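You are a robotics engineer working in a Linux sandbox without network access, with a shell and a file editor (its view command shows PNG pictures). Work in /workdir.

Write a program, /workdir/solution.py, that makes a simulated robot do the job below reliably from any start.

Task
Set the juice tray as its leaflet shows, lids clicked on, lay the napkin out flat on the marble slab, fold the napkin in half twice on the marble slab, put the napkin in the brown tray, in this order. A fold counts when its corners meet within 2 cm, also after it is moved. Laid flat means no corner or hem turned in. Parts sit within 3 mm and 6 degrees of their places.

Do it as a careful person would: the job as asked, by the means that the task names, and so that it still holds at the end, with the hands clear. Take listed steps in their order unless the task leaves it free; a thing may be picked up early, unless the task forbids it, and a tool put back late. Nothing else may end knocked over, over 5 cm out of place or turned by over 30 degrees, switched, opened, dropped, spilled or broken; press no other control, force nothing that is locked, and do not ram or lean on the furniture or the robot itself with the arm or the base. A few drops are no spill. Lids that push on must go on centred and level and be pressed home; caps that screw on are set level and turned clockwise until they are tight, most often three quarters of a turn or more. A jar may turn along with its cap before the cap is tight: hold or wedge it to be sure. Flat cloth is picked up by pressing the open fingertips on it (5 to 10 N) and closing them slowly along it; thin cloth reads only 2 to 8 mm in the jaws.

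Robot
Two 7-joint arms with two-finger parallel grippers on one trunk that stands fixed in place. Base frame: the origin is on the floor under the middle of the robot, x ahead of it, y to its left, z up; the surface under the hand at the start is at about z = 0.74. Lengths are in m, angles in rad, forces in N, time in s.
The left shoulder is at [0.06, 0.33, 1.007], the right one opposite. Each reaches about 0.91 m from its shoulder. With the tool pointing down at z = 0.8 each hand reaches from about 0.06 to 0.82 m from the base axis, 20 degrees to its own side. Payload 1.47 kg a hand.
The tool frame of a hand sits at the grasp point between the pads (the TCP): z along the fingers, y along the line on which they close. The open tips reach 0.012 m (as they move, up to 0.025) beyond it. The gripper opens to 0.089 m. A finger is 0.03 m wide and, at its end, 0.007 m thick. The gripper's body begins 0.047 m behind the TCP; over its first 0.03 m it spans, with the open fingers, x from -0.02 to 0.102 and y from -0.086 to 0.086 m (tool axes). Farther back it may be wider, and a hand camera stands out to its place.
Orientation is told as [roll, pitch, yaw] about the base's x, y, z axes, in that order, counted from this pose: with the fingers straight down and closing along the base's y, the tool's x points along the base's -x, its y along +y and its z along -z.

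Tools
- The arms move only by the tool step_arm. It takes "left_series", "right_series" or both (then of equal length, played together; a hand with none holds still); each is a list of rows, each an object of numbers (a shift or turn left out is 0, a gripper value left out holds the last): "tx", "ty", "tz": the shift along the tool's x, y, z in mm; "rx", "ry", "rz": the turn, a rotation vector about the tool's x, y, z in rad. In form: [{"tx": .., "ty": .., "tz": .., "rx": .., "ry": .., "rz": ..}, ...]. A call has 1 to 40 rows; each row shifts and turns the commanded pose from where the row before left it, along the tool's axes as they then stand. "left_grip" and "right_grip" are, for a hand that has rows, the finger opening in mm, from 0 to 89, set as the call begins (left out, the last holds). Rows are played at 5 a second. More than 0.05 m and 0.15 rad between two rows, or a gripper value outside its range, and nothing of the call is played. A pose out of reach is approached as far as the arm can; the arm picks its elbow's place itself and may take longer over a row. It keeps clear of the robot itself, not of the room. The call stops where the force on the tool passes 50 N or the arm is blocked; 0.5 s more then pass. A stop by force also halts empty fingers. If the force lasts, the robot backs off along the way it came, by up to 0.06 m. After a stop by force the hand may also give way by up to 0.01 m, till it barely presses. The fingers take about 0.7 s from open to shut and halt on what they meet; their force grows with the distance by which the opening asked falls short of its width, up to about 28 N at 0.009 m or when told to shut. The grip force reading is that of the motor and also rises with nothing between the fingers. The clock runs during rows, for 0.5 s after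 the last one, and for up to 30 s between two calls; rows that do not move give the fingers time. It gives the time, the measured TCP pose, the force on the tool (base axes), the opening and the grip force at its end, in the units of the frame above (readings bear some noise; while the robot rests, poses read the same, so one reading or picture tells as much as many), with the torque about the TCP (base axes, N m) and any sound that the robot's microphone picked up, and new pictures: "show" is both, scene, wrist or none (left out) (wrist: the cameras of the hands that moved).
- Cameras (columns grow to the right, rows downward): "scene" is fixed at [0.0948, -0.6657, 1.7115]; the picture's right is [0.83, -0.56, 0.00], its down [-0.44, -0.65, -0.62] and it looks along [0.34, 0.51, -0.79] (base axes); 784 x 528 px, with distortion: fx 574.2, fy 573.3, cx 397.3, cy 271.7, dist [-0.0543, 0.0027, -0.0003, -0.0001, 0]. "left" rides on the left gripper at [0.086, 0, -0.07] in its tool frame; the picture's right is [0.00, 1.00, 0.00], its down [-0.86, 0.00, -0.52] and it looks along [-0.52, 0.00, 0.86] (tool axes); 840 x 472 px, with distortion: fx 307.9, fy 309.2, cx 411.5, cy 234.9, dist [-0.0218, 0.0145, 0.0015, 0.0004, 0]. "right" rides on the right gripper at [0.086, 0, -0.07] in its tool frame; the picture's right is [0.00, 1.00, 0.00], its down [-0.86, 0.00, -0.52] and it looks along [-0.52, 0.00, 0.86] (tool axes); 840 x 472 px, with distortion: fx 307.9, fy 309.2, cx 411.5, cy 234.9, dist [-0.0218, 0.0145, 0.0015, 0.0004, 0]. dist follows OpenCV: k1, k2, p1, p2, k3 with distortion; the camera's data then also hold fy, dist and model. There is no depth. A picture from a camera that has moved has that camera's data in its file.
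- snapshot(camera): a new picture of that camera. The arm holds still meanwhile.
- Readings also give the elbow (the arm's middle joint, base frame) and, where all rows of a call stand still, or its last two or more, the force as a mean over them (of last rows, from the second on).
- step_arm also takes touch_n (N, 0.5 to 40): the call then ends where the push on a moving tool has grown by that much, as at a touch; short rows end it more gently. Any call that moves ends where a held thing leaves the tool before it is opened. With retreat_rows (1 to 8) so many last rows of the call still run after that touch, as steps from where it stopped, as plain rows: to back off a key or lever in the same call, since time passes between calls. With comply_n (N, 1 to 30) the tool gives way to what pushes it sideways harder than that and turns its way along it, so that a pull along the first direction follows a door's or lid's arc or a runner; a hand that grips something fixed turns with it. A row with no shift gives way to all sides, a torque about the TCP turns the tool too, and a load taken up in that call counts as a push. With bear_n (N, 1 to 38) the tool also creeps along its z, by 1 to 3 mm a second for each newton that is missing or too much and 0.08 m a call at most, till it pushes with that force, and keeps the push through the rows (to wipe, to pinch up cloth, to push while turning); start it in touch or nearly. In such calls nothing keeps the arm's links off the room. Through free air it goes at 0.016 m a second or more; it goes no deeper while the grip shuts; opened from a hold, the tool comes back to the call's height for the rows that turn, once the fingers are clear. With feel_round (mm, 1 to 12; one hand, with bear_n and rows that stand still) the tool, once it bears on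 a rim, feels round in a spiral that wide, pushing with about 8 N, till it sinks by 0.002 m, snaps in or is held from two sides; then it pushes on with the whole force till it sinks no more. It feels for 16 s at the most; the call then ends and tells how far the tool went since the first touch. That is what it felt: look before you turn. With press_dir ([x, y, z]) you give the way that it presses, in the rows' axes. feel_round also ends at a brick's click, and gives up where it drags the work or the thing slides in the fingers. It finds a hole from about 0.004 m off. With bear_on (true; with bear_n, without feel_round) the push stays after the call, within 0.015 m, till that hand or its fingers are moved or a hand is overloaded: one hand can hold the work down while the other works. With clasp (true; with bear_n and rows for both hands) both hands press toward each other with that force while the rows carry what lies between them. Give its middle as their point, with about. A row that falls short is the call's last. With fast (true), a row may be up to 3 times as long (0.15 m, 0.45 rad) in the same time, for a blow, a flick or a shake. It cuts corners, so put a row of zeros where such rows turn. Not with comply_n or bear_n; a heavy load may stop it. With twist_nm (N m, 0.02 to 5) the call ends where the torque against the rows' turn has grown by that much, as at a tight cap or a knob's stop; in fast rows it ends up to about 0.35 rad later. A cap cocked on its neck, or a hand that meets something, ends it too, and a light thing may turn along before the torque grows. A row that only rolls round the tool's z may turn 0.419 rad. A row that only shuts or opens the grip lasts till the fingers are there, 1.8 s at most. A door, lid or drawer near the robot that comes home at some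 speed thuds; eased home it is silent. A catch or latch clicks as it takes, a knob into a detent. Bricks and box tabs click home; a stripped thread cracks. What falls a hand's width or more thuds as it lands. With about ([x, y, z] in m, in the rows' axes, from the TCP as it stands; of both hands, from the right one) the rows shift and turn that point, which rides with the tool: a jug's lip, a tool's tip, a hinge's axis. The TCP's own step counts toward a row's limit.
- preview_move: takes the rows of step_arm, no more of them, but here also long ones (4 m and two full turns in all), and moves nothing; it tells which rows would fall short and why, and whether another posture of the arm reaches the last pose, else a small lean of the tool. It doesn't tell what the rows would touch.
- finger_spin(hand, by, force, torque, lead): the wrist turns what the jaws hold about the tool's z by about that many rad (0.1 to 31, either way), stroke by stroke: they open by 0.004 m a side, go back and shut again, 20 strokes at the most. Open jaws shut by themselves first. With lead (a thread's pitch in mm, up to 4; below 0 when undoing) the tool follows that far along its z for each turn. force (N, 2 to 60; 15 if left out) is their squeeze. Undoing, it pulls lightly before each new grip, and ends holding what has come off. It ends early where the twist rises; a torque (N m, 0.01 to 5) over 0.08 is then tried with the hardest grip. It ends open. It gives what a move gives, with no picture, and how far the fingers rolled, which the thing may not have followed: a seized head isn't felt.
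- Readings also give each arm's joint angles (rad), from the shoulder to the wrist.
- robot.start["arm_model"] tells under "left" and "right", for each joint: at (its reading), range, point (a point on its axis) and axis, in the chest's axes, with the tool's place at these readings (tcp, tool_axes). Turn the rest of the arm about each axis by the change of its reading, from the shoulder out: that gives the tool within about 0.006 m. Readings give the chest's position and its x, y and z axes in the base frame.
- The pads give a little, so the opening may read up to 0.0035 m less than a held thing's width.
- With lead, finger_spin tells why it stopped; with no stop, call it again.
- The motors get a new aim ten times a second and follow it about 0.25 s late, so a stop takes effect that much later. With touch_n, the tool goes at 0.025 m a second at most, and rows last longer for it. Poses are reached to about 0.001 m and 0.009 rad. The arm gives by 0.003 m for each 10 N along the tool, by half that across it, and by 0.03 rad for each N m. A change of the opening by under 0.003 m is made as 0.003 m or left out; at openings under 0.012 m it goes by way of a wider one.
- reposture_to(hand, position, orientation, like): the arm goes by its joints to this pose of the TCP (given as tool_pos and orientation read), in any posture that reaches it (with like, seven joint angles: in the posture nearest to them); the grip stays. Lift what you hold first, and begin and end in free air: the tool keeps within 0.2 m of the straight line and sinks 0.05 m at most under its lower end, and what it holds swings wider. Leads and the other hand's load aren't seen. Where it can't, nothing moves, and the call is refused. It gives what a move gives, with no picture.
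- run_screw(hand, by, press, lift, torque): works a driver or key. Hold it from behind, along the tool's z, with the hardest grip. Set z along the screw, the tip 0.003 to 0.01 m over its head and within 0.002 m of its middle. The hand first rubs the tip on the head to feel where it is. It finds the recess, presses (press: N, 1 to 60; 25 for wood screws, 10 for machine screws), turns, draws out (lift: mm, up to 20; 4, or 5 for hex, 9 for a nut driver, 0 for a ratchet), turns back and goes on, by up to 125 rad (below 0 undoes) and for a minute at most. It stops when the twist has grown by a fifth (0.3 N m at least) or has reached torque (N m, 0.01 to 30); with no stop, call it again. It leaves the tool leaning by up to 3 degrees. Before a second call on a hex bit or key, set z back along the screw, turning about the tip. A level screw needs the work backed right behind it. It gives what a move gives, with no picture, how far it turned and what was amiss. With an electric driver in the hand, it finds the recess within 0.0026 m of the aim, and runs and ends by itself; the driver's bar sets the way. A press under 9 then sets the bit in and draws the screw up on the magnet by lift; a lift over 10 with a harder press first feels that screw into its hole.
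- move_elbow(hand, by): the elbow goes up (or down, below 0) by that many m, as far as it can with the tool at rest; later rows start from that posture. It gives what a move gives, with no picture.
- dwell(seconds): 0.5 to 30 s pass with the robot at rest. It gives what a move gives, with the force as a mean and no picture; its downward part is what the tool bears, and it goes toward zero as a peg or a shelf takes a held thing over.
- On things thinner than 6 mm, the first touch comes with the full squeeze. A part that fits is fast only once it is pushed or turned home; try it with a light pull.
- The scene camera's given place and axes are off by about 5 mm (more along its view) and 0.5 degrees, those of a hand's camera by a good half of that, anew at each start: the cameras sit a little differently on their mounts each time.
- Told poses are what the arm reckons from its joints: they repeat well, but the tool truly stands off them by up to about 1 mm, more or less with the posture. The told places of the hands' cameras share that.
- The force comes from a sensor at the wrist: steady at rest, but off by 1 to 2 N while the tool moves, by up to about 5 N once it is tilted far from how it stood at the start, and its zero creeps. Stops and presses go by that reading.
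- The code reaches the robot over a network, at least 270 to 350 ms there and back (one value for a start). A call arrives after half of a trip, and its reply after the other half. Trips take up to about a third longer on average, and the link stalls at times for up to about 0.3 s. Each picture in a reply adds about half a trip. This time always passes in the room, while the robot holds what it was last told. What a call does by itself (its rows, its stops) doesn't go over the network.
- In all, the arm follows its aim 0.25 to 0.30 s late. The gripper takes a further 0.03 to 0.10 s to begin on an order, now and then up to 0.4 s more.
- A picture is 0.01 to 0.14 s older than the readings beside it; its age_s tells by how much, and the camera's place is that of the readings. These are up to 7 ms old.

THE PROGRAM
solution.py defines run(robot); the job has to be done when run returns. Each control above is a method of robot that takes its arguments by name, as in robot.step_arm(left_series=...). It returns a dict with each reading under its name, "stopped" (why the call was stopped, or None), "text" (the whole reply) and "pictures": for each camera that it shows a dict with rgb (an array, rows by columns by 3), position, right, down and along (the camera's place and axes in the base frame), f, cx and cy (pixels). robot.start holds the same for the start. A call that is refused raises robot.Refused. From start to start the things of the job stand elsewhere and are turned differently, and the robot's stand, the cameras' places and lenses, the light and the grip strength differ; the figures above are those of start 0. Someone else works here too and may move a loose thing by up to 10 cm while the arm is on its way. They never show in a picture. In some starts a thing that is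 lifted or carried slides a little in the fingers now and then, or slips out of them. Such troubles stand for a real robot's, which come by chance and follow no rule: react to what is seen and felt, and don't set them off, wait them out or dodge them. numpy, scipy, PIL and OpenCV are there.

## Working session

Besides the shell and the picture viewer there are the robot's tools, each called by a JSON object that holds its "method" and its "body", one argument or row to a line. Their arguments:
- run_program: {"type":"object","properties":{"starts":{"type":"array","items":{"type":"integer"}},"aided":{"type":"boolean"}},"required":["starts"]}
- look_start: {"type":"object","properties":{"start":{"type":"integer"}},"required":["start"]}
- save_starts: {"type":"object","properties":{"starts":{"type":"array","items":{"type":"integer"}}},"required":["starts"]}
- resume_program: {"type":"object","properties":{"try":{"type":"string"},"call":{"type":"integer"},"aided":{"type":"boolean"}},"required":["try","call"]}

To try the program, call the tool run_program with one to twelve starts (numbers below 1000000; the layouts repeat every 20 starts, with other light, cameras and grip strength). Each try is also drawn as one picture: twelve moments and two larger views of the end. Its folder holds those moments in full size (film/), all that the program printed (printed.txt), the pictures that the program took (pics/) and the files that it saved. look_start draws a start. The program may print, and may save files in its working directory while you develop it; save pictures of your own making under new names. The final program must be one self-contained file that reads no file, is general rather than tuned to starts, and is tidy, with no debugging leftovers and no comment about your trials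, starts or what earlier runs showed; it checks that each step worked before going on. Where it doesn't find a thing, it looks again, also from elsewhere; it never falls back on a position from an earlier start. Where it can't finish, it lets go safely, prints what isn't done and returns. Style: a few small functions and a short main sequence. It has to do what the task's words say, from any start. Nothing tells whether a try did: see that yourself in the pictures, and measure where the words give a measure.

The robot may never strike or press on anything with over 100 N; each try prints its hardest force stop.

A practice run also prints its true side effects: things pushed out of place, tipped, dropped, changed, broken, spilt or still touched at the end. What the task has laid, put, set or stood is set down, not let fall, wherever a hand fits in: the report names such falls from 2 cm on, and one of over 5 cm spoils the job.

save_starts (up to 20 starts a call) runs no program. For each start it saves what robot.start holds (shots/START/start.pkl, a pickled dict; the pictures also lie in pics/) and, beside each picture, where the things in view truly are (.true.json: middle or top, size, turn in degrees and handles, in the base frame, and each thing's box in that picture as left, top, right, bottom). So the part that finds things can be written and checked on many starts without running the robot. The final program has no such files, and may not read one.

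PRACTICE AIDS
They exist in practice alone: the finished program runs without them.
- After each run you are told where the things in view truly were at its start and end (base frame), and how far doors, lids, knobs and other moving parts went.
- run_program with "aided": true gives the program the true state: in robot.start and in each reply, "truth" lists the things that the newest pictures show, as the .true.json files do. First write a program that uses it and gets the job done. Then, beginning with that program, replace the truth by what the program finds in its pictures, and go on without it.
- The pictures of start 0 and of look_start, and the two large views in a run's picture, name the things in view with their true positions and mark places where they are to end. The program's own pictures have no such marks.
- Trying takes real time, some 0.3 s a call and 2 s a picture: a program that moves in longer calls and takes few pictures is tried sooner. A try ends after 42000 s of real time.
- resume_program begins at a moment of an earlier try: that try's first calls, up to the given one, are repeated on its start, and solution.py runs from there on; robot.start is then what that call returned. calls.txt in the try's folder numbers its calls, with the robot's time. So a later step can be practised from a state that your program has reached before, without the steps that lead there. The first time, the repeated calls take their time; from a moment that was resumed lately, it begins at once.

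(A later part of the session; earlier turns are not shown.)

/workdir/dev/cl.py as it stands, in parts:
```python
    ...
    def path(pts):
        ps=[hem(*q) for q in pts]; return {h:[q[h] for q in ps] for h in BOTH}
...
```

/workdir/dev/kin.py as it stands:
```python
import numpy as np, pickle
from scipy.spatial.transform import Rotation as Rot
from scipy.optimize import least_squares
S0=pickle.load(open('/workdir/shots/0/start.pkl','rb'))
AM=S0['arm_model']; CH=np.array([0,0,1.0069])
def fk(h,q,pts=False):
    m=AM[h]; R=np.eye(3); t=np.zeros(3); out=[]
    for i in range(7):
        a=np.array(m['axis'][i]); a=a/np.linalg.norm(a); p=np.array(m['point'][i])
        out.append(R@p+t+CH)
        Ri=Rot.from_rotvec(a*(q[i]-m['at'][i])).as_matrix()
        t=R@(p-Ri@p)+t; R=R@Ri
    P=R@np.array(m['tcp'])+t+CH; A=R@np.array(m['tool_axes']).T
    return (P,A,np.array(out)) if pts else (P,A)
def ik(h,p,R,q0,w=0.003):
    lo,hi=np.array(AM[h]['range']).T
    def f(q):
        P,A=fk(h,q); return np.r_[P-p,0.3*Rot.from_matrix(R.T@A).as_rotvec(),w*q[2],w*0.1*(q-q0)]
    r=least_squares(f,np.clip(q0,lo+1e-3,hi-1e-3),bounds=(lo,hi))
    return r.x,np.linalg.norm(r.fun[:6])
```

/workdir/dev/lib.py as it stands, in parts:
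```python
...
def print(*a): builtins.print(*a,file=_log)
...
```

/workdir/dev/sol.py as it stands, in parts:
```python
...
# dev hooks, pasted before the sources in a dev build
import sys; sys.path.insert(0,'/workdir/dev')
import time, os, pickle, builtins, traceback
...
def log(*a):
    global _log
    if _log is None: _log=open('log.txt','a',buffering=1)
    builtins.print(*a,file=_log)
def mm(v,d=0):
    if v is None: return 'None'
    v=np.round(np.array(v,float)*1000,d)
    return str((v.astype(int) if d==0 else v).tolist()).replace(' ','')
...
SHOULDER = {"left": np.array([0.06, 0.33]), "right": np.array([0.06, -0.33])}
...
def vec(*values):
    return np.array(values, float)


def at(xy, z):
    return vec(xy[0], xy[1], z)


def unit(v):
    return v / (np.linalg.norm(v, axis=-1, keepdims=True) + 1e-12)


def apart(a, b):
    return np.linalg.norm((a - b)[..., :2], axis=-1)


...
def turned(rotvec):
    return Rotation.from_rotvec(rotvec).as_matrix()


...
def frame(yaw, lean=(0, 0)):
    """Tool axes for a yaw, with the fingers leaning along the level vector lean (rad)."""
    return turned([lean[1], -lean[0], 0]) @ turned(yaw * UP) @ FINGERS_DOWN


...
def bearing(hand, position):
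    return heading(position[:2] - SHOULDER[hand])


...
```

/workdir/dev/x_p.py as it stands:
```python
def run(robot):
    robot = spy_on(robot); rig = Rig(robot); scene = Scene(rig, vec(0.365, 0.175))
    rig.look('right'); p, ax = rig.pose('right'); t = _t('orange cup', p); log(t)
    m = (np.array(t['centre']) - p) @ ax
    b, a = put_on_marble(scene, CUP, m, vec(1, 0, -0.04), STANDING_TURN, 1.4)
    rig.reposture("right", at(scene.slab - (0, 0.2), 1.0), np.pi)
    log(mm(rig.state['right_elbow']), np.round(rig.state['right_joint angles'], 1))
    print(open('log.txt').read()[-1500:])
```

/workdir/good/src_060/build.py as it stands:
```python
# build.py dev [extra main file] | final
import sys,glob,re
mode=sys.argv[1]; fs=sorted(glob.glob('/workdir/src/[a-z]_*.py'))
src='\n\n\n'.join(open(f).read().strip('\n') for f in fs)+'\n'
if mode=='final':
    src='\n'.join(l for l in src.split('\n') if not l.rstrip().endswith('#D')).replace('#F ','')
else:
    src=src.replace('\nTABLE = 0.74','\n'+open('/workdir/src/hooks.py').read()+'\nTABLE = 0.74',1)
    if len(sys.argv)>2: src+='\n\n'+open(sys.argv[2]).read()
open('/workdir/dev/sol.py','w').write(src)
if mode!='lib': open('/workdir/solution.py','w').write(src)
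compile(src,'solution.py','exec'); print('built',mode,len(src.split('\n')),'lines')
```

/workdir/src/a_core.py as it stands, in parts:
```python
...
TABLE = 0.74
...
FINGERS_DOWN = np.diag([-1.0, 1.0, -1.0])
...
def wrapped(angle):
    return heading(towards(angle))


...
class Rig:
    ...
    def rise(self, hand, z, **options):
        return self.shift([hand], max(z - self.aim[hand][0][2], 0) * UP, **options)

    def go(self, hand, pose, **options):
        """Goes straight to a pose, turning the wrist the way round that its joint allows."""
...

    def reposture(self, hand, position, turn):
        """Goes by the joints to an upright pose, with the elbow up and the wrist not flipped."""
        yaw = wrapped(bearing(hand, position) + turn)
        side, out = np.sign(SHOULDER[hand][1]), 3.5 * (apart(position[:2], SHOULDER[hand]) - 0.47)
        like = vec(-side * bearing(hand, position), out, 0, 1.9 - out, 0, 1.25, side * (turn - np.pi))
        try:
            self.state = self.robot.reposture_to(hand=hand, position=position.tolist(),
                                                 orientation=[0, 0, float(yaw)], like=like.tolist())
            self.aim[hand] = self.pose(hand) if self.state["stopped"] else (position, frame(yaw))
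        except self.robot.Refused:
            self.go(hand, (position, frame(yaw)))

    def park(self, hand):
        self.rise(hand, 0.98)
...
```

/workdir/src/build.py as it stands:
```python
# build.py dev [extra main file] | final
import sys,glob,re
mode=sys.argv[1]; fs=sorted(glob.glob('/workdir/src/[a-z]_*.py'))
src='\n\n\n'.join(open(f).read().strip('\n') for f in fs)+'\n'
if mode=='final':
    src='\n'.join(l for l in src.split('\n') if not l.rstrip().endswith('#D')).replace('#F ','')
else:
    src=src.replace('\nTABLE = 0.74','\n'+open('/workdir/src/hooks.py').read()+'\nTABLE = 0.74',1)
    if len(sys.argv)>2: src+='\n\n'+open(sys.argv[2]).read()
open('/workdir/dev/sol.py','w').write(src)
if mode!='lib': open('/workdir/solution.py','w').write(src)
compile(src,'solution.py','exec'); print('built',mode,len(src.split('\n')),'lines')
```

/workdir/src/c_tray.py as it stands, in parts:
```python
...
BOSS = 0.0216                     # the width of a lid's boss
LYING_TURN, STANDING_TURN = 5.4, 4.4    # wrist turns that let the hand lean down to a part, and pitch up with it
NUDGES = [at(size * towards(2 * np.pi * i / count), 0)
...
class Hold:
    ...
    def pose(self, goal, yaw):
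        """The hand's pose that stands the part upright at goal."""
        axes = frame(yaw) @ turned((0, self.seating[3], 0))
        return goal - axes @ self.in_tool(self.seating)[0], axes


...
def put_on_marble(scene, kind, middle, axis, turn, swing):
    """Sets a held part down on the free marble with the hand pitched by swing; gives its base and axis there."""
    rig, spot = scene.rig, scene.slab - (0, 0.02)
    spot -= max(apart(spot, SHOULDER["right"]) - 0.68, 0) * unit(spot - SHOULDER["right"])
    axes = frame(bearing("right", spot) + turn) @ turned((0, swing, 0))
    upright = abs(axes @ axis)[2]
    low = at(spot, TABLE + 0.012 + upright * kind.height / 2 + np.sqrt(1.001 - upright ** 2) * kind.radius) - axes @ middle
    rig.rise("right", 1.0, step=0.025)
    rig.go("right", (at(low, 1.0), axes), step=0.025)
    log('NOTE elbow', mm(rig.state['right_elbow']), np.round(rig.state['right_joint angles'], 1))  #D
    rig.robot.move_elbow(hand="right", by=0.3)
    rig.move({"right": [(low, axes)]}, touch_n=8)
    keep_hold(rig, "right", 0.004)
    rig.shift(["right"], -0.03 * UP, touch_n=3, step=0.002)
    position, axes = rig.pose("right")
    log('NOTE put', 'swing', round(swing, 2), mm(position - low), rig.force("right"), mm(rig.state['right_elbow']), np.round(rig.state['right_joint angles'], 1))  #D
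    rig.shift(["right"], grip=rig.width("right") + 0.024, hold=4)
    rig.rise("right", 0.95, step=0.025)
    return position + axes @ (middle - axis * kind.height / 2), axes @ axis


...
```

```bash
cd /workdir && cat > dev/k2.py <<'E'
import sys; sys.path.insert(0,'/workdir/dev')
from kin import *
from sol import *
print(np.round(AM['right']['range'],2).tolist())
for slab in ((0.365,0.125),(0.365,0.175),(0.465,0.275),(0.515,0.175)):
  spot=vec(*slab)-(0,0.02); spot-=max(apart(spot,SHOULDER['right'])-0.68,0)*unit(spot-SHOULDER['right']); b=bearing('right',spot)
  for turn in (3.14,3.6,4.0,4.4):
    for sw in (1.3,1.6):
      ax=frame(b+turn)@turned((0,sw,0)); o=''
      for z in (1.0,0.8):
        q,e=ik('right',at(spot,z),ax,vec(b,0.7,0,1.7,1.0,1.0,-(turn-np.pi)-1),w=0.01); P,A,pts=fk('right',q,True)
        o+=f' {np.round(q,1).tolist()} e{e*1000:.0f} el{pts[3][2]:.2f}'
      print(slab,turn,sw,o.replace(', ',','))
E
python dev/k2.py
```

```text
[[-3.05, 3.05], [-2.02, 2.06], [-3.05, 3.05], [-0.05, 3.16], [-3.05, 3.05], [-1.66, 3.11], [-3.05, 3.05]]
(0.365, 0.125) 3.14 1.3  [0.5,-0.2,0.4,2.4,3.1,0.4,-3.0] e3 el1.30 [1.1,0.4,-0.1,2.5,3.1,1.1,-3.1] e15 el1.26
(0.365, 0.125) 3.14 1.6  [0.6,-0.1,0.3,2.6,3.1,1.0,-3.1] e13 el1.30 [1.0,0.6,-0.1,2.5,3.1,1.6,-3.1] e21 el1.21
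(0.365, 0.125) 3.6 1.3  [0.8,-0.1,-0.0,2.5,2.1,0.7,-2.4] e0 el1.30 [0.7,0.5,-0.0,2.4,2.4,1.1,-2.9] e0 el1.25
(0.365, 0.125) 3.6 1.6  [0.7,-0.0,-0.0,2.6,2.3,1.2,-2.7] e0 el1.30 [0.7,0.7,-0.1,2.4,2.4,1.6,-3.1] e0 el1.20
(0.365, 0.125) 4.0 1.3  [0.6,0.0,-0.0,2.3,1.6,1.1,-2.3] e0 el1.30 [0.6,0.6,-0.0,2.2,1.8,1.2,-2.8] e0 el1.23
(0.365, 0.125) 4.0 1.6  [0.5,0.2,-0.0,2.3,1.8,1.4,-2.5] e0 el1.28 [0.5,0.8,0.0,2.1,1.8,1.5,-2.9] e0 el1.18
(0.365, 0.125) 4.4 1.3  [0.5,0.3,-0.0,2.0,1.3,1.5,-2.3] e0 el1.27 [0.5,0.7,0.0,1.9,1.3,1.4,-2.6] e0 el1.19
(0.365, 0.125) 4.4 1.6  [0.5,0.4,-0.0,2.0,1.5,1.7,-2.4] e0 el1.25 [0.5,0.9,0.0,1.8,1.4,1.7,-2.7] e0 el1.14
(0.365, 0.175) 3.14 1.3  [0.7,-0.0,0.3,2.3,3.1,0.4,-3.1] e8 el1.30 [1.1,0.5,-0.1,2.4,3.1,1.0,-3.1] e15 el1.24
(0.365, 0.175) 3.14 1.6  [1.5,0.0,-0.6,2.5,3.1,1.0,-3.1] e14 el1.30 [1.1,0.7,-0.1,2.4,3.1,1.5,-3.1] e21 el1.21
(0.365, 0.175) 3.6 1.3  [0.9,0.0,-0.0,2.3,2.1,0.7,-2.4] e0 el1.30 [0.8,0.5,-0.0,2.3,2.4,1.0,-2.9] e0 el1.23
(0.365, 0.175) 3.6 1.6  [0.8,0.1,-0.0,2.4,2.4,1.1,-2.7] e0 el1.29 [0.7,0.7,-0.0,2.3,2.4,1.5,-3.0] e0 el1.19
(0.365, 0.175) 4.0 1.3  [0.7,0.2,-0.0,2.1,1.6,1.1,-2.3] e0 el1.29 [0.7,0.6,-0.0,2.1,1.8,1.2,-2.7] e0 el1.21
(0.365, 0.175) 4.0 1.6  [0.6,0.3,-0.0,2.2,1.8,1.4,-2.5] e0 el1.27 [0.6,0.8,0.0,2.0,1.9,1.5,-2.8] e0 el1.17
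(0.365, 0.175) 4.4 1.3  [0.6,0.4,-0.0,1.8,1.3,1.5,-2.2] e0 el1.25 [0.6,0.8,0.0,1.7,1.3,1.4,-2.5] e0 el1.17
(0.365, 0.175) 4.4 1.6  [0.6,0.5,0.0,1.8,1.5,1.7,-2.3] e0 el1.23 [0.6,1.0,0.0,1.6,1.5,1.7,-2.6] e0 el1.12
(0.465, 0.275) 3.14 1.3  [1.3,0.3,-0.3,1.9,3.1,0.3,-3.0] e1 el1.27 [1.0,0.7,-0.0,1.9,3.1,0.8,-3.1] e14 el1.20
(0.465, 0.275) 3.14 1.6  [1.0,0.3,-0.1,2.1,3.1,0.9,-3.1] e14 el1.27 [1.0,0.8,-0.1,2.0,3.1,1.3,-3.1] e21 el1.17
(0.465, 0.275) 3.6 1.3  [0.9,0.3,-0.0,1.9,2.1,0.6,-2.4] e0 el1.27 [0.8,0.7,-0.0,1.9,2.4,0.9,-2.8] e0 el1.19
(0.465, 0.275) 3.6 1.6  [0.8,0.4,-0.0,2.0,2.4,1.0,-2.6] e0 el1.26 [0.8,0.9,-0.0,1.9,2.4,1.3,-2.9] e0 el1.15
(0.465, 0.275) 4.0 1.3  [0.7,0.5,-0.0,1.7,1.6,1.1,-2.1] e0 el1.25 [0.7,0.9,0.0,1.7,1.8,1.1,-2.5] e0 el1.16
(0.465, 0.275) 4.0 1.6  [0.7,0.6,0.0,1.8,1.9,1.3,-2.4] e0 el1.23 [0.6,1.0,0.0,1.6,1.9,1.4,-2.6] e0 el1.12
(0.465, 0.275) 4.4 1.3  [0.6,0.8,0.0,1.3,1.3,1.5,-2.0] e0 el1.18 [0.6,1.1,0.0,1.2,1.4,1.4,-2.3] e0 el1.09
(0.465, 0.275) 4.4 1.6  [0.6,0.9,0.0,1.3,1.6,1.6,-2.2] e0 el1.16 [0.6,1.3,0.0,1.0,1.5,1.6,-2.4] e0 el1.03
(0.515, 0.175) 3.14 1.3  [1.2,0.3,-0.4,1.9,3.1,0.4,-3.0] e2 el1.28 [0.8,0.7,-0.1,2.0,3.1,0.8,-3.1] e14 el1.21
(0.515, 0.175) 3.14 1.6  [0.9,0.3,-0.1,2.1,3.1,0.9,-3.1] e14 el1.27 [0.8,0.8,-0.1,2.1,3.1,1.3,-3.1] e21 el1.18
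(0.515, 0.175) 3.6 1.3  [0.7,0.3,-0.0,2.0,2.1,0.7,-2.4] e0 el1.27 [0.7,0.7,-0.0,1.9,2.4,0.9,-2.8] e0 el1.20
(0.515, 0.175) 3.6 1.6  [0.6,0.3,-0.0,2.1,2.4,1.0,-2.7] e0 el1.26 [0.6,0.8,-0.0,1.9,2.4,1.3,-2.9] e0 el1.16
(0.515, 0.175) 4.0 1.3  [0.5,0.4,-0.0,1.8,1.6,1.1,-2.2] e0 el1.25 [0.5,0.8,0.0,1.7,1.8,1.1,-2.5] e0 el1.17
(0.515, 0.175) 4.0 1.6  [0.5,0.5,0.0,1.8,1.9,1.3,-2.4] e0 el1.23 [0.5,1.0,0.0,1.7,1.9,1.4,-2.7] e0 el1.12
(0.515, 0.175) 4.4 1.3  [0.5,0.7,0.0,1.4,1.3,1.5,-2.1] e0 el1.20 [0.5,1.1,0.0,1.3,1.4,1.4,-2.3] e0 el1.10
(0.515, 0.175) 4.4 1.6  [0.4,0.8,0.0,1.4,1.5,1.6,-2.2] e0 el1.17 [0.4,1.3,0.0,1.1,1.5,1.6,-2.4] e0 el1.05
```

```bash
cd /workdir && python - <<'E'
def edit(p,pairs):
    s=open(p).read()
    for a,b in pairs:
        assert s.count(a)==1,(s.count(a),a); s=s.replace(a,b)
    open(p,'w').write(s)
edit('src/a_core.py',[('''    def reposture(self, hand, position, turn):
        """Goes by the joints to an upright pose, with the elbow up and the wrist not flipped."""
        yaw = wrapped(bearing(hand, position) + turn)
''','''    def reposture(self, hand, position, turn, pitch=0):
        """Goes by the joints to a pose, with the elbow up and the wrist not flipped."""
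        axes = frame(bearing(hand, position) + turn) @ turned((0, pitch, 0))
        angles = Rotation.from_matrix(axes @ FINGERS_DOWN).as_euler("xyz")
'''),('''        try:
            self.state = self.robot.reposture_to(hand=hand, position=position.tolist(),
                                                 orientation=[0, 0, float(yaw)], like=like.tolist())
            self.aim[hand] = self.pose(hand) if self.state["stopped"] else (position, frame(yaw))
        except self.robot.Refused:
            self.go(hand, (position, frame(yaw)))
''','''        like += pitch * vec(-0.3, 0, 0, 0, 1, 0, -0.7)
        try:
            self.state = self.robot.reposture_to(hand=hand, position=position.tolist(),
                                                 orientation=angles.tolist(), like=like.tolist())
            self.aim[hand] = self.pose(hand) if self.state["stopped"] else (position, axes)
        except self.robot.Refused:
            self.go(hand, (position, axes))
''')])
edit('src/c_tray.py',[('''    axes = frame(bearing("right", spot) + turn) @ turned((0, swing, 0))
    upright = abs(axes @ axis)[2]
    low = at(spot, TABLE + 0.012 + upright * kind.height / 2 + np.sqrt(1.001 - upright ** 2) * kind.radius) - axes @ middle
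    rig.rise("right", 1.0, step=0.025)
    rig.go("right", (at(low, 1.0), axes), step=0.025)
''','''    rig.rise("right", 1.0, step=0.025)
    rig.reposture("right", at(spot, 1.0), turn, swing)
    axes = rig.aim["right"][1]
    upright = abs(axes @ axis)[2]
    low = at(spot, TABLE + 0.012 + upright * kind.height / 2 + np.sqrt(1.001 - upright ** 2) * kind.radius) - axes @ middle
'''),('''    rig.robot.move_elbow(hand="right", by=0.3)
''',''),('5.4, 4.4  ','5.4, 4.3  '),
('''    rig.rise("right", 0.95, step=0.025)
    return position''','''    rig.rise("right", 1.0, step=0.025)
    return position''')])
E
grep -n "wrapped" src/*.py | wc -l; python src/build.py dev dev/x_p.py
```

```text
4
built dev 1494 lines
```

{"method": "resume_program", "body": {
  "try": "061_start87",
  "call": 109,
  "aided": true
}}

```text
start 87: the program ran to its end; ended at 290 s after 9 calls; force stops 0; side effects: jt cup orange is still touched; picture: runs/064_start87/film.png
truly, at the start (base frame, m): white spice shaker middle [0.487, -0.423, 0.767], turned 169.0 degrees; green juice cup middle [0.209, -0.042, 0.782], turned 42.0 degrees; steel straw middle [0.387, -0.398, 0.82], turned -82.0 degrees; orange juice cup middle [0.252, -0.136, 0.782], turned -69.0 degrees; steel straw middle [0.43, -0.392, 0.82], turned -82.0 degrees; green cup lid middle [0.287, -0.329, 0.754], turned -74.0 degrees; orange cup lid middle [0.235, -0.245, 0.754], turned -88.0 degrees; napkin middle [0.519, 0.201, 0.755], its own corners [[0.593, 0.254, 0.757], [0.625, 0.206, 0.741], [0.556, 0.066, 0.747], [0.391, 0.229, 0.741]], 41% lying open; marble slab top [0.365, 0.175, 0.74], turned -90.0 degrees; brown tray top [0.445, -0.135, 0.746], turned -90.0 degrees; steel straw holder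 middle [0.409, -0.395, 0.762], turned -82.0 degrees; brown tray middle [0.445, -0.19, 0.751], turned -90.0 degrees; green pusher middle [0.42, -0.51, 0.781], turned -90.0 degrees; black pulp beaker middle [0.255, -0.472, 0.767], turned -90.0 degrees; green froth sieve middle [0.34, -0.505, 0.752], turned -90.0 degrees; red feed hopper middle [0.515, -0.525, 0.76], turned -90.0 degrees
truly, at the end (base frame, m): white spice shaker middle [0.446, -0.292, 0.773], turned -113.0 degrees; green juice cup middle [0.209, -0.042, 0.782], turned 42.0 degrees; steel straw middle [0.386, -0.4, 0.821], turned -82.0 degrees; orange juice cup middle [0.151, 0.111, 0.765], turned 102.0 degrees; steel straw middle [0.431, -0.392, 0.82], turned -82.0 degrees; green cup lid middle [0.287, -0.329, 0.754], turned -74.0 degrees; orange cup lid middle [0.232, -0.251, 0.754], turned -86.0 degrees; napkin middle [0.519, 0.201, 0.755], its own corners [[0.593, 0.254, 0.757], [0.625, 0.206, 0.741], [0.556, 0.066, 0.747], [0.391, 0.229, 0.741]], 41% lying open; marble slab top [0.365, 0.175, 0.74], turned -90.0 degrees; brown tray top [0.445, -0.135, 0.746], turned -90.0 degrees; brown tray middle [0.445, -0.19, 0.751], turned -90.0 degrees; leaflet middle [0.707, -0.221, 0.873], turned -83.0 degrees; steel straw holder middle [0.409, -0.395, 0.762], turned -82.0 degrees
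oot_top_z': [0.916, 0.994]}
REFUSED reposture_to it found no way there; nothing moved
NOTE elbow [341,-427,1027] [-0.5  1.5  1.6  2.  -0.2  0.7 -1.4]
[4] t=279 touch_n=8 |r [367,153,978] F[-0.2, -0.6, -0.2] w52.1 g26 stopped in row 1 (right hand): the arm was blocked (forearm on something outside); the commanded pose is now the measured one {'the right forearm leant on something, up to 57 N': '', 'hardest press of base, trunk or arm so far': '57 N', 'stops so far': 1} W20
[5] t=282 touch_n=3 |r [368,152,972] F[0.0, -0.3, -0.2] w52.1 g28 stopped in row 8 (right hand): the arm was blocked (forearm on something outside); the commanded pose is now the measured one {'the right forearm leant on something, up to 58 N': '', 'hardest press of base, trunk or arm so far': '58 N', 'stops so far': 2} W24
NOTE put swing 1.4 [-5,8,159] [ 0.  -0.3 -0.2] [341,-428,1022] [-0.5  1.5  1.5  2.  -0.2  0.7 -1.4]
[6] t=284  |r [368,152,972] F[0.0, -0.3, 0.4] w75.6 g0  {'the right forearm leant on something, up to 16 N': '', 'heard': 'thud', 'hardest press of base, trunk or arm so far': '58 N', 'stops so far': 2} W29
[7] t=286  |r [368,153,999] F[-0.2, -0.1, 0.4] w75.6 g0  {'the right forearm leant on something, up to 11 N': '', 'hardest press of base, trunk or arm so far': '58 N', 'stops so far': 2} W31
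[8] t=290 reposture_to  |r [365,-25,1000] F[0.3, 0.3, 0.6] w75.6 g0  {'hardest press of base, trunk or arm so far': '58 N', 'stops so far': 2} W38
[66,-322,1305] [ 0.8 -0.1  0.   2.1  0.   1.2 -0. ]
```

```bash
cd /workdir && cp good/src_060/a_core.py src/a_core.py && cat > dev/ed.py <<'E'
def edit(p,pairs):
    p='/workdir/src/'+p; s=open(p).read()
    for a,b in pairs:
        assert s.count(a)==1,(s.count(a),a); s=s.replace(a,b)
    open(p,'w').write(s)
E
python - <<'E'
import sys; sys.path.insert(0,'dev')
from ed import edit
edit('c_tray.py',[('''    rig.reposture("right", at(spot, 1.0), turn, swing)
    axes = rig.aim["right"][1]
''','''    for pitch in np.linspace(0, swing, 2 + int(abs(swing) / 0.4)):
        axes = frame(bearing("right", spot) + turn) @ turned((0, pitch, 0))
        rig.go("right", (at(spot, 1.0), axes), step=0.025)
        log('    elbow', mm(rig.state['right_elbow']), np.round(rig.state['right_joint angles'], 1))  #D
        rig.robot.move_elbow(hand="right", by=0.3)
'''),('''    log('NOTE elbow', mm(rig.state['right_elbow']), np.round(rig.state['right_joint angles'], 1))  #D
''','')])
E
python src/build.py dev dev/x_p.py
```

```text
built dev 1494 lines
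```

{"method": "resume_program", "body": {
  "try": "061_start87",
  "call": 109,
  "aided": true
}}

```text
start 87: the program ran to its end; ended at 311 s after 17 calls; force stops 0; side effects: none; picture: runs/065_start87/film.png
truly, at the start (base frame, m): white spice shaker middle [0.487, -0.423, 0.767], turned 169.0 degrees; green juice cup middle [0.209, -0.042, 0.782], turned 42.0 degrees; steel straw middle [0.387, -0.398, 0.82], turned -82.0 degrees; orange juice cup middle [0.252, -0.136, 0.782], turned -69.0 degrees; steel straw middle [0.43, -0.392, 0.82], turned -82.0 degrees; green cup lid middle [0.287, -0.329, 0.754], turned -74.0 degrees; orange cup lid middle [0.235, -0.245, 0.754], turned -88.0 degrees; napkin middle [0.519, 0.201, 0.755], its own corners [[0.593, 0.254, 0.757], [0.625, 0.206, 0.741], [0.556, 0.066, 0.747], [0.391, 0.229, 0.741]], 41% lying open; marble slab top [0.365, 0.175, 0.74], turned -90.0 degrees; brown tray top [0.445, -0.135, 0.746], turned -90.0 degrees; steel straw holder middle [0.409, -0.395, 0.762], turned -82.0 degrees; brown tray middle [0.445, -0.19, 0.751], turned -90.0 degrees; green pusher middle [0.42, -0.51, 0.781], turned -90.0 degrees; black pulp beaker middle [0.255, -0.472, 0.767], turned -90.0 degrees; green froth sieve middle [0.34, -0.505, 0.752], turned -90.0 degrees; red feed hopper middle [0.515, -0.525, 0.76], turned -90.0 degrees
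truly, at the end (base frame, m): white spice shaker middle [0.446, -0.292, 0.773], turned -113.0 degrees; green juice cup middle [0.209, -0.042, 0.782], turned 42.0 degrees; steel straw middle [0.387, -0.398, 0.82], turned -82.0 degrees; orange juice cup middle [0.37, 0.152, 0.783], turned 95.0 degrees; steel straw middle [0.43, -0.392, 0.82], turned -82.0 degrees; green cup lid middle [0.287, -0.329, 0.754], turned -74.0 degrees; orange cup lid middle [0.232, -0.251, 0.754], turned -86.0 degrees; napkin middle [0.519, 0.201, 0.755], its own corners [[0.593, 0.254, 0.757], [0.625, 0.206, 0.741], [0.556, 0.066, 0.747], [0.391, 0.229, 0.741]], 41% lying open; marble slab top [0.365, 0.175, 0.74], turned -90.0 degrees; brown tray top [0.445, -0.135, 0.746], turned -90.0 degrees; brown tray middle [0.445, -0.19, 0.751], turned -90.0 degrees; leaflet middle [0.707, -0.221, 0.873], turned -83.0 degrees; steel straw holder middle [0.409, -0.395, 0.762], turned -82.0 degrees
{'name': 'orange juice cup', 'centre': [0.401, 0.094, 0.955], 'size': [0.054, 0.054, 0.085], 'yaw': -126.0, 'tilt': 87, 'foot_top_z': [0.916, 0.994]}
    elbow [255,-256,1219] [ 0.1  0.7  1.3  1.5 -0.7  1.5 -0.7]
[4] t=279 move_elbow by=0.3 |r [365,156,1000] F[-0.2, -0.1, -0.4] w52.1 g27  {'right hand out of reach, approached as far as the arm can': 'row 1'} W19
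    elbow [158,-253,1277] [ 0.5  0.3  0.5  1.7  0.2  1.1 -1.3]
[6] t=282 move_elbow by=0.3 |r [365,155,1000] F[0.0, -0.1, -0.1] w52.1 g27  {'right hand out of reach, approached as far as the arm can': 'row 1'} W24
    elbow [163,-270,1280] [ 0.3  0.3  0.5  1.8  0.7  1.  -1.7]
[8] t=284 move_elbow by=0.3 |r [365,155,999] F[0.1, -0.2, -0.3] w52.1 g27  {'right hand out of reach, approached as far as the arm can': 'row 1'} W29
    elbow [186,-280,1272] [ 0.2  0.3  0.6  1.9  1.   1.1 -2. ]
[10] t=288 move_elbow by=0.3 |r [365,155,1000] F[0.2, -0.4, -0.1] w52.1 g26  {'right hand out of reach, approached as far as the arm can': 'row 1'} W34
    elbow [222,-286,1253] [ 0.1  0.4  0.6  1.9  1.3  1.3 -2.3]
[12] t=291 move_elbow by=0.3 |r [365,155,1000] F[-0.1, -0.3, -0.2] w52.1 g27  {'right hand out of reach, approached as far as the arm can': 'row 1'} W41
NOTE put swing 1.4 [0,-1,-13] [ 0.  -0.1  1. ] [286,-216,1164] [ 0.4  0.8  0.2  1.8  1.4  1.4 -2.6]
[66,-323,1305] [ 0.8 -0.1  0.   2.1  0.   1.2 -0. ]
```

```bash
cd /workdir && for r in 053 055 057 059 060 061; do echo $r $(grep -l "leant" runs/${r}_start*/calls.log 2>/dev/null | tr '\n' ' '); done; grep -h "leant" runs/05*_start*/calls.log | cut -c1-260 | head; sed -n 1,186p src/d_napkin.py
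```

```text
053
055
057
059
060
061 runs/061_start87/calls.log
# ---------------------------------------------------------------- seeing the napkin

SIDE = 0.273
JUT = 0.024                       # how far a folded end is slid out over the table's edge
PINCH = 0.038                     # the opening that raises one even loop of this cloth
EVEN_LOOP = 0.00175               # the jaws read less when they hold only one flank of that loop
NEAR_LEFT = 2.45
ROUNDS = 30  #D
#F ROUNDS = 40
HANDS = ("left", "right")
OUTWARD = {"left": 1, "right": -1}


class Sheet:
    """The napkin as one view shows it on the table: its outline and the box round that."""

    def __init__(self, view, centre):
        self.points = lattice(centre - 0.36, centre + 0.36, 0.001, TABLE + 0.002)
        pixels = view.pixels(self.points)
        self.top = cv2.remap(view.rgb, pixels, None, cv2.INTER_LINEAR) + 8.0
        self.blueness = np.log(self.top[..., 2] / self.top[..., 0]) * view.shows(pixels)
        mask = ndimage.binary_opening(self.blueness > 0.36, iterations=2).astype(np.uint8)
        contours = cv2.findContours(mask, cv2.RETR_EXTERNAL, cv2.CHAIN_APPROX_NONE)[0]
        contour = max(contours, key=cv2.contourArea, default=np.zeros((1, 1, 2), np.int32))
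        self.outline = lookup(self.points, contour[:, 0])[:, :2]
        self.share = 1e-6 * cv2.contourArea(contour) / SIDE ** 2
        self.centroid = self.outline.mean(0)
        self.angle = np.radians((45 - cv2.minAreaRect(contour)[2]) % 90 - 45)
        self.axes = np.array([towards(self.angle), towards(self.angle + np.pi / 2)])
        local = self.outline @ self.axes.T
        self.size, self.middle = np.ptp(local, axis=0), (local.min(0) + local.max(0)) / 2 @ self.axes

    def corner(self, ahead, left):
        """The outline's point that lies farthest along one of the box's diagonals."""
        return self.outline[(self.outline @ (vec(ahead, left) @ self.axes)).argmax()]

    def end(self, left):
        """The middle between the two left corners, or the two right ones."""
        return (self.corner(1, left) + self.corner(-1, left)) / 2

    def sides(self):
        """The lengths of the far, right, near and left side."""
        corners = np.array([self.corner(*way) for way in ((1, 1), (1, -1), (-1, -1), (-1, 1))])
        return apart(corners, np.roll(corners, -1, 0))

    def skew(self):
        """How much longer the diagonal through the far left corner is than the other one."""
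        return apart(self.corner(1, 1), self.corner(-1, -1)) - apart(self.corner(-1, 1), self.corner(1, -1))

    def bluntest(self):
        """How far the bluntest corner falls short of the box's corner, and its heading."""
        ways = [vec(ahead, left) for ahead in (1, -1) for left in (1, -1)]
        return max((unit(way) @ (way * self.size / 2 - self.axes @ (self.corner(*way) - self.middle)), heading(way @ self.axes))
                   for way in ways)

    def is_neat(self):
        """Whether the cloth shows no strong wrinkles and no notch at a corner."""
        inside = ndimage.binary_erosion(self.blueness > 0.36, iterations=7)
        shading = ndimage.gaussian_gradient_magnitude(np.log(self.top[..., 2]), 1.5)
        return np.percentile(shading[inside], 95) < 0.037 and self.bluntest()[0] < 0.0145

    def tips(self):
        """The outline's sharp points, each with the heading into the cloth and how far it is from square."""
        def spokes(reach):
            before, after = (unit(np.roll(self.outline, k, 0) - self.outline) for k in (reach, -reach))
            return (heading(before.T) - heading(after.T)) % (2 * np.pi), heading((before + after).T)

        (angle, inward), (wide, _) = spokes(26), spokes(52)
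        sharp = (angle == ndimage.minimum_filter1d(angle, 41, mode="wrap")) & (angle < 2.8)
        return list(zip(self.outline[sharp], inward[sharp], (abs(angle - 1.6) + abs(wide - 1.6))[sharp]))

    def best_corner(self, side, liking):
        """The tip most like a corner whose neighbour shows too, with some liking for one side of the napkin."""
        def cost(tip):
            point, inward, flaw = tip
            neighbour = point + SIDE * towards(inward - np.pi / 4)
            hem = min(0.5 * other[2] + 6 * apart(other[0], neighbour) for other in tips)
            return flaw + min(hem, 0.8) + liking * abs(wrapped(heading(point - self.centroid) - side))

        tips = self.tips()
        return min(tips, key=cost)


def make_way(rig, hand, place):
    """Takes a hand aside, so that the other one can get to a place."""
    side = OUTWARD[hand]
    if side * (rig.aim[hand][0][1] - place[1]) < 0.35:
        rig.rise(hand, 0.96)
        rig.go(hand, (vec(0.38, place[1] + 0.45 * side, 1.0), frame(-side * 1.9)))


def look_down(rig, hand, centre):
    side = OUTWARD[hand]
    make_way(rig, HANDS[side > 0], centre)
    rig.rise(hand, 0.88 if side > 0 else 0.98)
    rig.go(hand, reaching(hand, at(centre - (0, 0.085 * side), TABLE + 0.25), -side * np.pi / 2, (0, 0.45 * side)), grip=OPEN)
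    return Sheet(rig.look(hand), centre)


def table_edge(rig, slab):
    """The y at which the wood ends, to the left of the slab."""
    sheet = look_down(rig, "left", slab + (0, 0.2))
    profile, y = np.median(sheet.blueness[220:500], 0), sheet.points[0, :, 1]
    return y[(ndimage.gaussian_filter1d(profile, 2, order=1) * (abs(y - slab[1] - 0.28) < 0.1)).argmax()]


# ---------------------------------------------------------------- handling cloth

def paths(way):
    """Each hand's list of poses, from a list of both hands' poses."""
    return {hand: [poses[hand] for poses in way] for hand in way[0]}


def sideways(x, y, height, lean):
    """A pose of the left hand with its fingers leaning along y."""
    return tipped(vec(x, y, TABLE + height), frame(np.pi, (0, lean)))


def press(rig, spots, opening, force):
    """Sets the fingertips down on the cloth; spots holds each hand's place and yaw."""
    low = {}
    for hand, (spot, yaw) in spots.items():
        rig.go(hand, reaching(hand, at(spot, TABLE + 0.07), yaw), grip=opening)
        position, axes = reaching(hand, at(spot, TABLE + 0.007), yaw)
        tips_back = 0.013 * (max(opening - 0.02, 0) / 0.069) ** 2.2
        low[hand] = [(position + (abs(axes[2, :2]) @ (0.015, opening / 2 + 0.007) - tips_back) * UP, axes)]
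    rig.move(low, step=0.03)
    rig.shift(spots, hold=4, bear_n=force)


def shut(rig, hands, **options):
    """Shuts the fingers on cloth, anew where they have halted with little force."""
    for _ in range(3):
        rig.shift(hands, grip=0, hold=1)
        log('   shut', hold_state(rig, hands))  #D
        hands = [hand for hand in hands if rig.state[hand + "_grasp_force"] < 15 or rig.width(hand) > 0.008]
        if not hands:
            break
        rig.shift(hands, grip=max(map(rig.width, hands)) + 0.004, hold=2, **options)


def keep_cloth(rig, hands, least=0.0005):
    for hand in hands:
        keep_hold(rig, hand, least)


def pinch(rig, spots, opening):
    press(rig, spots, opening, 8)
    rig.shift(spots, grip=0.0045, hold=2, bear_n=8)
    shut(rig, list(spots), bear_n=3)
    rig.shift(spots, 0.02 * UP, step=0.01)
    keep_cloth(rig, spots)


def slide(rig, spots, opening, shifts, turn=0.0):
    """Shifts and turns the cloth under lightly pressing fingertips."""
    press(rig, spots, opening, 3)
    ways = {}
    for (hand, (_, yaw)), shift in zip(spots.items(), shifts):
        tip = rig.aim[hand][0] + TIP * rig.aim[hand][1][:, 2]
        ways[hand] = [reaching(hand, tip + at(shift, 0) * part, yaw + turn * part) for part in (0.25, 0.5, 0.75, 1)]
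    rig.move(ways, step=0.012, bear_n=3)
    rig.shift(spots, 0.05 * UP)


def scoop(rig, x, edge):
    """Takes an end that juts out over the table's edge by its faces, lifting it where it droops."""
    rig.go("left", sideways(x, edge + 0.06, 0.1, -0.6))
    rig.move({"left": [sideways(x, edge + 0.05, -0.008, -1.6), sideways(x, edge + 0.001, -0.008, -1.6)]}, grip=0.054)
    rig.move({"left": [sideways(x, edge + 0.002, 0.01, -1.6), sideways(x, edge + 0.003, 0.024, -1.57)]}, step=0.008)
    rig.move({"left": [sideways(x, edge + 0.003, 0.01, -1.55)]}, grip=0.014, hold=1)
    shut(rig, ["left"])
    log('NOTE scoop', hold_state(rig, ['left']), rig.force('left'))  #D
    keep_cloth(rig, ["left"])


def set_down(rig, hand):
    """Lowers whatever a hand still holds, opens it and lifts it clear."""
    if 0.0005 < rig.width(hand) < 0.06 and rig.state[hand + "_grasp_force"] > 10:
        rig.shift([hand], min(TABLE + 0.05 - rig.aim[hand][0][2], 0) * UP, touch_n=4)
    rig.shift([hand], grip=min(rig.width(hand) + 0.03, OPEN), hold=2)
    rig.rise(hand, 0.86)


# ---------------------------------------------------------------- the napkin's steps
```

```bash
cd /workdir && sed -n 187,460p src/d_napkin.py
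```

```text
class Napkin:
    """The steps of the napkin's work, each with the check of what it should leave."""

    def __init__(self, rig, slab, tray):
        self.rig, self.slab, self.tray = rig, slab, tray
        log('   TRAY', mm(tray))  #D
        rig.reposture("left", at(slab, 1.0), 4.4)
        tag('edge')  #D
        self.edge = table_edge(rig, slab)
        log('   EDGE', mm(self.edge - slab[1]))  #D
        self.spreads, self.drags, self.pulls, self.folds = 0, 5, 0, 0
        self.combed, self.doubled, self.turn_left = True, False, 0.0
        self.find(slab + (0.2, 0.05))

    def look_at(self, place):
        self.sheet = look_down(self.rig, "right" if place[1] < self.slab[1] - 0.2 else "left", place)

    def find(self, centre):
        """Looks at the napkin where it should be, else wherever it may have got to."""
        for place in (centre, self.slab, self.slab + (0.2, 0), self.slab + (0, 0.2), self.tray):
            self.look_at(place)
            if self.sheet.share > 0.05:
                if apart(self.sheet.middle, place) > 0.06:
                    self.look_at(self.sheet.middle)
                show(self.sheet)  #D
                return
        raise Trouble("the napkin was not found")

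    def take_corner(self, hand, tip):
        """Pinches a corner across the hem that leads to the other hand."""
        point, inward, flaw = tip
        log('   corner', hand, mm(point), round(flaw, 2))  #D
        along, across = inward - OUTWARD[hand] * np.pi / 4, inward + OUTWARD[hand] * np.pi / 4
        pinch(self.rig, {hand: (point + 0.018 * towards(along) + 0.032 * towards(across), along)}, PINCH)

    def twirl(self, spot, goal, turn):
        """Slides the napkin by one spot to a goal, turning it on the way."""
        slide(self.rig, {"left": (spot, bearing("left", spot) + np.pi - turn / 2)}, 0.085, [goal - spot], turn)

    def turn_round(self):
        """Turns the napkin till its best corner points to the near left."""
        spot, goal = self.sheet.centroid, self.slab + (0.05, 0)
        turn = wrapped(NEAR_LEFT - heading(self.sheet.best_corner(2.4 * self.spreads, 0.1)[0] - spot))
        log('NOTE turn', round(turn, 2))  #D
        self.twirl(spot, goal, turn)
        tag('turned')  #D
        self.find(goal)

    def spread(self):
        """Takes the napkin by two neighbouring corners, lets it hang and lays it down toward the robot."""
        def hem(x, height):
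            return {hand: reaching(hand, at(self.slab + (x, 0.01 + 0.114 * side), TABLE + height), -side * np.pi / 2)
                    for hand, side in OUTWARD.items()}

        rig, near = self.rig, np.clip((0.39, 0.33), self.slab + (-0.125, 0.08), self.slab + (-0.09, 0.13))
        self.spreads, self.drags, self.pulls, self.combed = self.spreads + 1, 0, 0, False
        tip = self.sheet.best_corner(NEAR_LEFT, 2)
        self.take_corner("left", tip)
        rig.rise("left", TABLE + min(0.075, 0.3 * apart(tip[0], near)))
        rig.go("left", reaching("left", at(near, TABLE + 0.04), -np.pi / 2), step=0.025)
        keep_cloth(rig, ["left"])
        rig.go("right", reaching("right", at(near + (0.03, -0.29), TABLE + 0.22), 1.57, (0, -0.4)), grip=OPEN)
        tag('second')  #D
        sheet = Sheet(rig.look("right"), near)
        show(sheet)  #D
        tips = [tip for tip in sheet.tips() if apart(tip[0], near) > 0.16 and tip[0][1] < near[1] - 0.08]
        if not tips:
            raise Slipped
        self.take_corner("right", min(tips, key=lambda tip: tip[0][1] + abs(apart(tip[0], near) - 0.24) + 0.06 * tip[2]))
        rig.move(paths([hem(-0.03, 0.1), hem(0.05, 0.2), hem(0.1, 0.26), hem(0.17, 0.26)]), step=0.025, hold=2)
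        log('   hang', hold_state(rig, HANDS), rig.force('left'), rig.force('right'))  #D
        keep_cloth(rig, HANDS)
        rig.move(paths([hem(0.17, 0.23), hem(0.12, 0.205), hem(0.07, 0.16), hem(-0.02, 0.075), hem(-0.135, 0.03),
                        hem(-0.13, 0.016), hem(-0.12, 0.008)]), step=0.02)
        rig.shift(HANDS, grip=PINCH, hold=3)
        rig.shift(HANDS, 0.08 * UP)

    def shake_out(self):
        """Lifts the napkin by its top layer, so that its folds fall open, and trails it onto the slab."""
        rig, spot = self.rig, self.sheet.centroid
        make_way(rig, "right", spot)
        rig.go("left", reaching("left", at(spot, 0.9), bearing("left", spot) + np.pi))
        pinch(rig, {"left": (spot, bearing("left", spot) + np.pi)}, PINCH)
        log('NOTE shake', hold_state(rig, ['left']))  #D
        rig.go("left", reaching("left", at(spot, TABLE + 0.3), bearing("left", spot) + np.pi), step=0.025)
        way = [reaching("left", at(self.slab + (x, 0), TABLE + height), np.pi) for x, height in
               ((0.14, 0.3), (0.13, 0.22), (0.06, 0.12), (-0.05, 0.015))]
        rig.go("left", way[0], step=0.025, hold=3)
        rig.move({"left": way[1:]}, step=0.025)
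        rig.shift(["left"], grip=PINCH, hold=2)
        self.doubled = False

    def smooth(self):
        """Draws two corners away from the rest, which rolls out the ridges and brings the napkin onto the slab."""
        sheet = self.sheet
        ahead = 1 if sheet.corner(1, 1)[0] + sheet.corner(1, -1)[0] < 2 * self.slab[0] + SIDE + 0.012 else -1
        corners = {hand: sheet.corner(ahead, side) for hand, side in OUTWARD.items()}
        span = apart(*corners.values())
        span += np.clip(SIDE - 0.003 - span, 0, 0.03)
        shifts = [self.slab + (ahead * (SIDE / 2 + 0.012), side * span / 2) - corners[hand] for hand, side in OUTWARD.items()]
        needed = np.clip(SIDE + 0.005 - min(sheet.sides()[1::2]), 0.025, 0.07)
        extra = vec(ahead * max(needed - ahead * np.mean(shifts, 0)[0], 0), 0)
        spots = {hand: (corners[hand] - (0.025 * ahead, 0.028 * side) @ sheet.axes, -side * np.pi / 2)
                 for hand, side in OUTWARD.items()}
        slide(self.rig, spots, 0.02, [shift + extra for shift in shifts])
        self.drags += 1

    def square_up(self):
        """Pulls the ends of the shorter diagonal apart."""
        sheet, skew = self.sheet, self.sheet.skew()
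        ways = {hand: vec(-side * np.sign(skew), side) for hand, side in OUTWARD.items()}
        spots = {hand: (sheet.corner(*way) - 0.026 * way @ sheet.axes, -way[1] * np.pi / 2) for hand, way in ways.items()}
        log('NOTE square', mm(skew))  #D
        slide(self.rig, spots, 0.02, [(abs(skew) / 4 + 0.003) * unit(way @ sheet.axes) for way in ways.values()])
        self.pulls += 1

    def comb(self):
        """Slides a tucked corner out over the table's edge and back, which turns it out."""
        out, turn = vec(self.slab[0] + 0.02, self.edge - 0.085), wrapped(np.pi / 2 - self.sheet.bluntest()[1])
        log('NOTE comb', round(turn, 2))  #D
        self.twirl(self.sheet.middle, out, turn)
        tag('combing'); show(look_down(self.rig, "left", out))  #D
        self.twirl(out, self.slab, np.pi / 4)
        self.drags, self.combed = 0, True

    def lay_flat(self):
        if self.is_smooth():
            self.square_up()
        elif not self.combed and self.drags > 1 and 0.015 < self.sheet.bluntest()[0] < 0.055:
            self.comb()
        elif self.drags < 5 and self.sheet.share > (0.7, 0.86, 0.9, 0.92, 0.93)[self.drags]:
            self.smooth()
        elif self.doubled or self.sheet.centroid[1] < self.slab[1] - 0.12:
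            self.shake_out()
        else:
            if self.spreads:
                self.turn_round()
            self.spread()
        return self.slab

    def is_smooth(self):
        """Whether the napkin, smoothed both ways, shows in full on the slab, with even sides."""
        sheet = self.sheet
        even = np.ptp(sheet.sides()) < 0.004 + 0.001 * (self.drags + self.pulls) and sheet.share > 0.95 - 0.004 * self.drags
        return self.drags > 1 and even and sheet.bluntest()[0] < 0.015 and abs(sheet.outline - self.slab).max() < 0.172

    def is_flat(self):
        return self.is_smooth() and abs(self.sheet.skew()) < 0.005 * (1 + self.pulls)

    def fold_once(self):
        """Lifts the napkin by its midline and lays the two hanging halves down together."""
        def crease(x, height, lean=0.0):
            return {hand: reaching(hand, at(goal + (x, side * half), TABLE + height), -side * np.pi / 2, (lean, 0))
                    for hand, side in OUTWARD.items()}

        rig, across = self.rig, unit(self.sheet.end(1) - self.sheet.end(-1))
        spots = {hand: (self.sheet.end(side) - 0.028 * side * across, heading(-side * across))
                 for hand, side in OUTWARD.items()}
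        half, goal = apart(spots["left"][0], spots["right"][0]) / 2, vec(max(0.35, self.slab[0] - 0.145) + 0.025, self.slab[1])
        self.drags, self.folds = 0, self.folds + 1
        pinch(rig, spots, PINCH)
        keep_cloth(rig, HANDS, EVEN_LOOP if self.folds % 4 else 0)
        self.doubled = True
        rig.move(paths([crease(self.sheet.middle[0] - goal[0], 0.14), crease(0.2, 0.145)]), step=0.025, hold=3)
        keep_cloth(rig, HANDS)
        rig.move(paths([crease(0.19, 0.122), crease(0.15, 0.104, 0.05), crease(0.095, 0.083, 0.15),
                        crease(0.04, 0.045, 0.35), crease(0, 0.014, 0.55)]), step=0.02)
        rig.shift(HANDS, grip=0.02, hold=1)
        rig.move(paths([crease(-0.035, 0.032, 0.55), crease(-0.035, 0.1, 0.3), crease(0, 0.2)]), step=0.02)
        rig.reposture("right", at(self.slab * (0, 1) + (0.36, -0.45), 1.05), 1.5)
        rig.reposture("left", at(self.slab, 1.0), 4.4)
        return goal + (0.04, 0)

    def is_strip(self):
        return self.is_folded(SIDE / 2 + 0.002, SIDE) and (self.sheet.end(1)[1] > self.edge - 0.015 or self.sheet.is_neat())

    def is_folded(self, depth, width):
        """Whether the outline is a full box of that size; an end that juts out may droop."""
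        sheet = self.sheet
        misfit = sheet.size - (depth, width)
        misfit[1] -= max(min(misfit[1], 0), -0.025) * (sheet.end(1)[1] > self.edge)
        return abs(misfit).max() < 0.016 and sheet.share * SIDE ** 2 > 0.88 * sheet.size.prod()

    def juts(self, width):
        return abs(self.sheet.end(-1)[1] + width - self.edge - JUT) < 0.01 and abs(self.sheet.angle) < 0.07

    def slide_strip(self):
        """Slides the strip till its left end juts out over the table's edge."""
        sheet = self.sheet
        spot = sheet.end(-1) + min(SIDE - 0.06, self.edge - 0.03 - sheet.end(-1)[1]) * sheet.axes[1]
        goal = vec(max(0.35, self.slab[0] - 0.155) + SIDE / 4, self.edge + JUT - SIDE + apart(spot, sheet.end(-1)))
        slide(self.rig, {"left": (spot, sheet.angle - np.pi / 2)}, 0.075, [goal - spot], -sheet.angle)
        return vec(goal[0], self.edge - 0.1)

    def fold_again(self):
        """Takes the strip's jutting end by its faces and turns it over like a page."""
        rig, far = self.rig, self.sheet.corner(1, -1)
        start = vec(self.sheet.corner(1, 1)[0] - 0.05, self.edge + 0.003)
        goal = vec(far[0] - 0.05, 2 * self.sheet.end(-1)[1] + SIDE - 0.007 - start[1])
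        scoop(rig, start[0], self.edge)
        way = ((0.02, 0.02, -1.2), (0.12, 0.05, -0.8), (0.3, 0.075, -0.3), (0.55, 0.075, 0.15), (0.8, 0.05, 0.55),
               (0.95, 0.027, 0.8), (1, 0.015, 0.9))
        rig.move({"left": [sideways(*(start + part * (goal - start)), height, lean) for part, height, lean in way]},
                 step=0.02, touch_n=12)
        log('   paged', hold_state(rig, ["left"]), rig.force("left"))  #D
        rig.shift(["left"], grip=0.012, hold=2)
        rig.move({"left": [sideways(*(goal - (0, 0.035)), 0.018, 0.9), sideways(*(goal - (0, 0.05)), 0.1, 0.3)]}, step=0.015)
        self.turn_left = np.pi
        return goal + (-0.023, 0.04)

    def is_packet(self):
        return self.is_folded(SIDE / 2 + 0.004, SIDE / 2 + 0.002)

    def slide_packet(self):
        """Slides and turns the packet till its open end juts out over the table's edge."""
        sheet, goal = self.sheet, vec(max(0.36, self.slab[0] - 0.1), self.edge + JUT - SIDE / 4)
        turn, self.turn_left = -sheet.angle - self.turn_left, 0.0
        spot = sheet.end(-1) + SIDE / 4 * sheet.axes[1]
        slide(self.rig, {"left": (spot, sheet.angle - np.pi / 2)}, 0.075, [goal - spot], turn)
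        return goal

    def put_in_tray(self):
        """Scoops up the packet's jutting end, takes it by its faces and lays the packet into the tray."""
        rig, x, edge, (to_x, to_y) = self.rig, self.sheet.corner(-1, 1)[0] + 0.052, self.edge, self.tray - (0.012, 0)
        scoop(rig, x, edge)
        rig.move({"left": [sideways(x, edge + 0.008, 0.03, -1.3), sideways(x, edge - 0.02, 0.08, -0.8),
                           sideways(x, edge - 0.06, 0.16, -0.3), sideways(to_x, to_y - 0.07, 0.16, -0.3)]}, step=0.025)
        keep_cloth(rig, ["left"])
        way = ((-0.068, 0.126, -0.3), (-0.04, 0.102, -0.45), (0.005, 0.066, -0.65), (0.045, 0.022, -0.75))
        rig.move({"left": [sideways(to_x, to_y + y, height, lean) for y, height, lean in way]}, step=0.015, touch_n=12)
        log('   laid', hold_state(rig, ["left"]), rig.force("left"))  #D
        rig.shift(["left"], grip=rig.width("left") + 0.014, hold=2)
        rig.move({"left": [sideways(to_x, to_y + 0.075, 0.038, -0.75), sideways(to_x, to_y + 0.09, 0.1, -0.4),
                           sideways(to_x, to_y + 0.09, 0.22, 0)]}, step=0.015)
        return self.tray

    def is_in_tray(self):
        return self.is_packet() and abs(self.sheet.outline - self.tray).max() < 0.105


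def do_napkin(rig, slab, tray):
    """Takes the steps in turn; a step that has changed nothing is repeated, a spoilt fold begun anew."""
    napkin, stage = Napkin(rig, slab, tray), 0
    steps = ((napkin.lay_flat, napkin.is_flat), (napkin.fold_once, napkin.is_strip),
             (napkin.slide_strip, lambda: napkin.is_strip() and napkin.juts(SIDE)), (napkin.fold_again, napkin.is_packet),
             (napkin.slide_packet, lambda: napkin.is_packet() and napkin.juts(SIDE / 2)), (napkin.put_in_tray, napkin.is_in_tray))
    for _ in range(ROUNDS):
        step, done = steps[stage]
        try:
            log('STEP', step.__name__, f"t={rig.state['time']:.0f}")  #D
            place = step()
        except Slipped:
            log('   SLIPPED', hold_state(rig, HANDS))  #D
            print("The fingers lost the napkin or did not get it.")
            for hand in HANDS:
                set_down(rig, hand)
            place = slab
        tag(step.__name__)  #D
        napkin.find(place)
        while stage >= 0 and not steps[stage][1]():
            stage -= 1
        stage += 1
        if stage == len(steps):
            return
    raise Trouble("the napkin is not folded and in the tray")
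```

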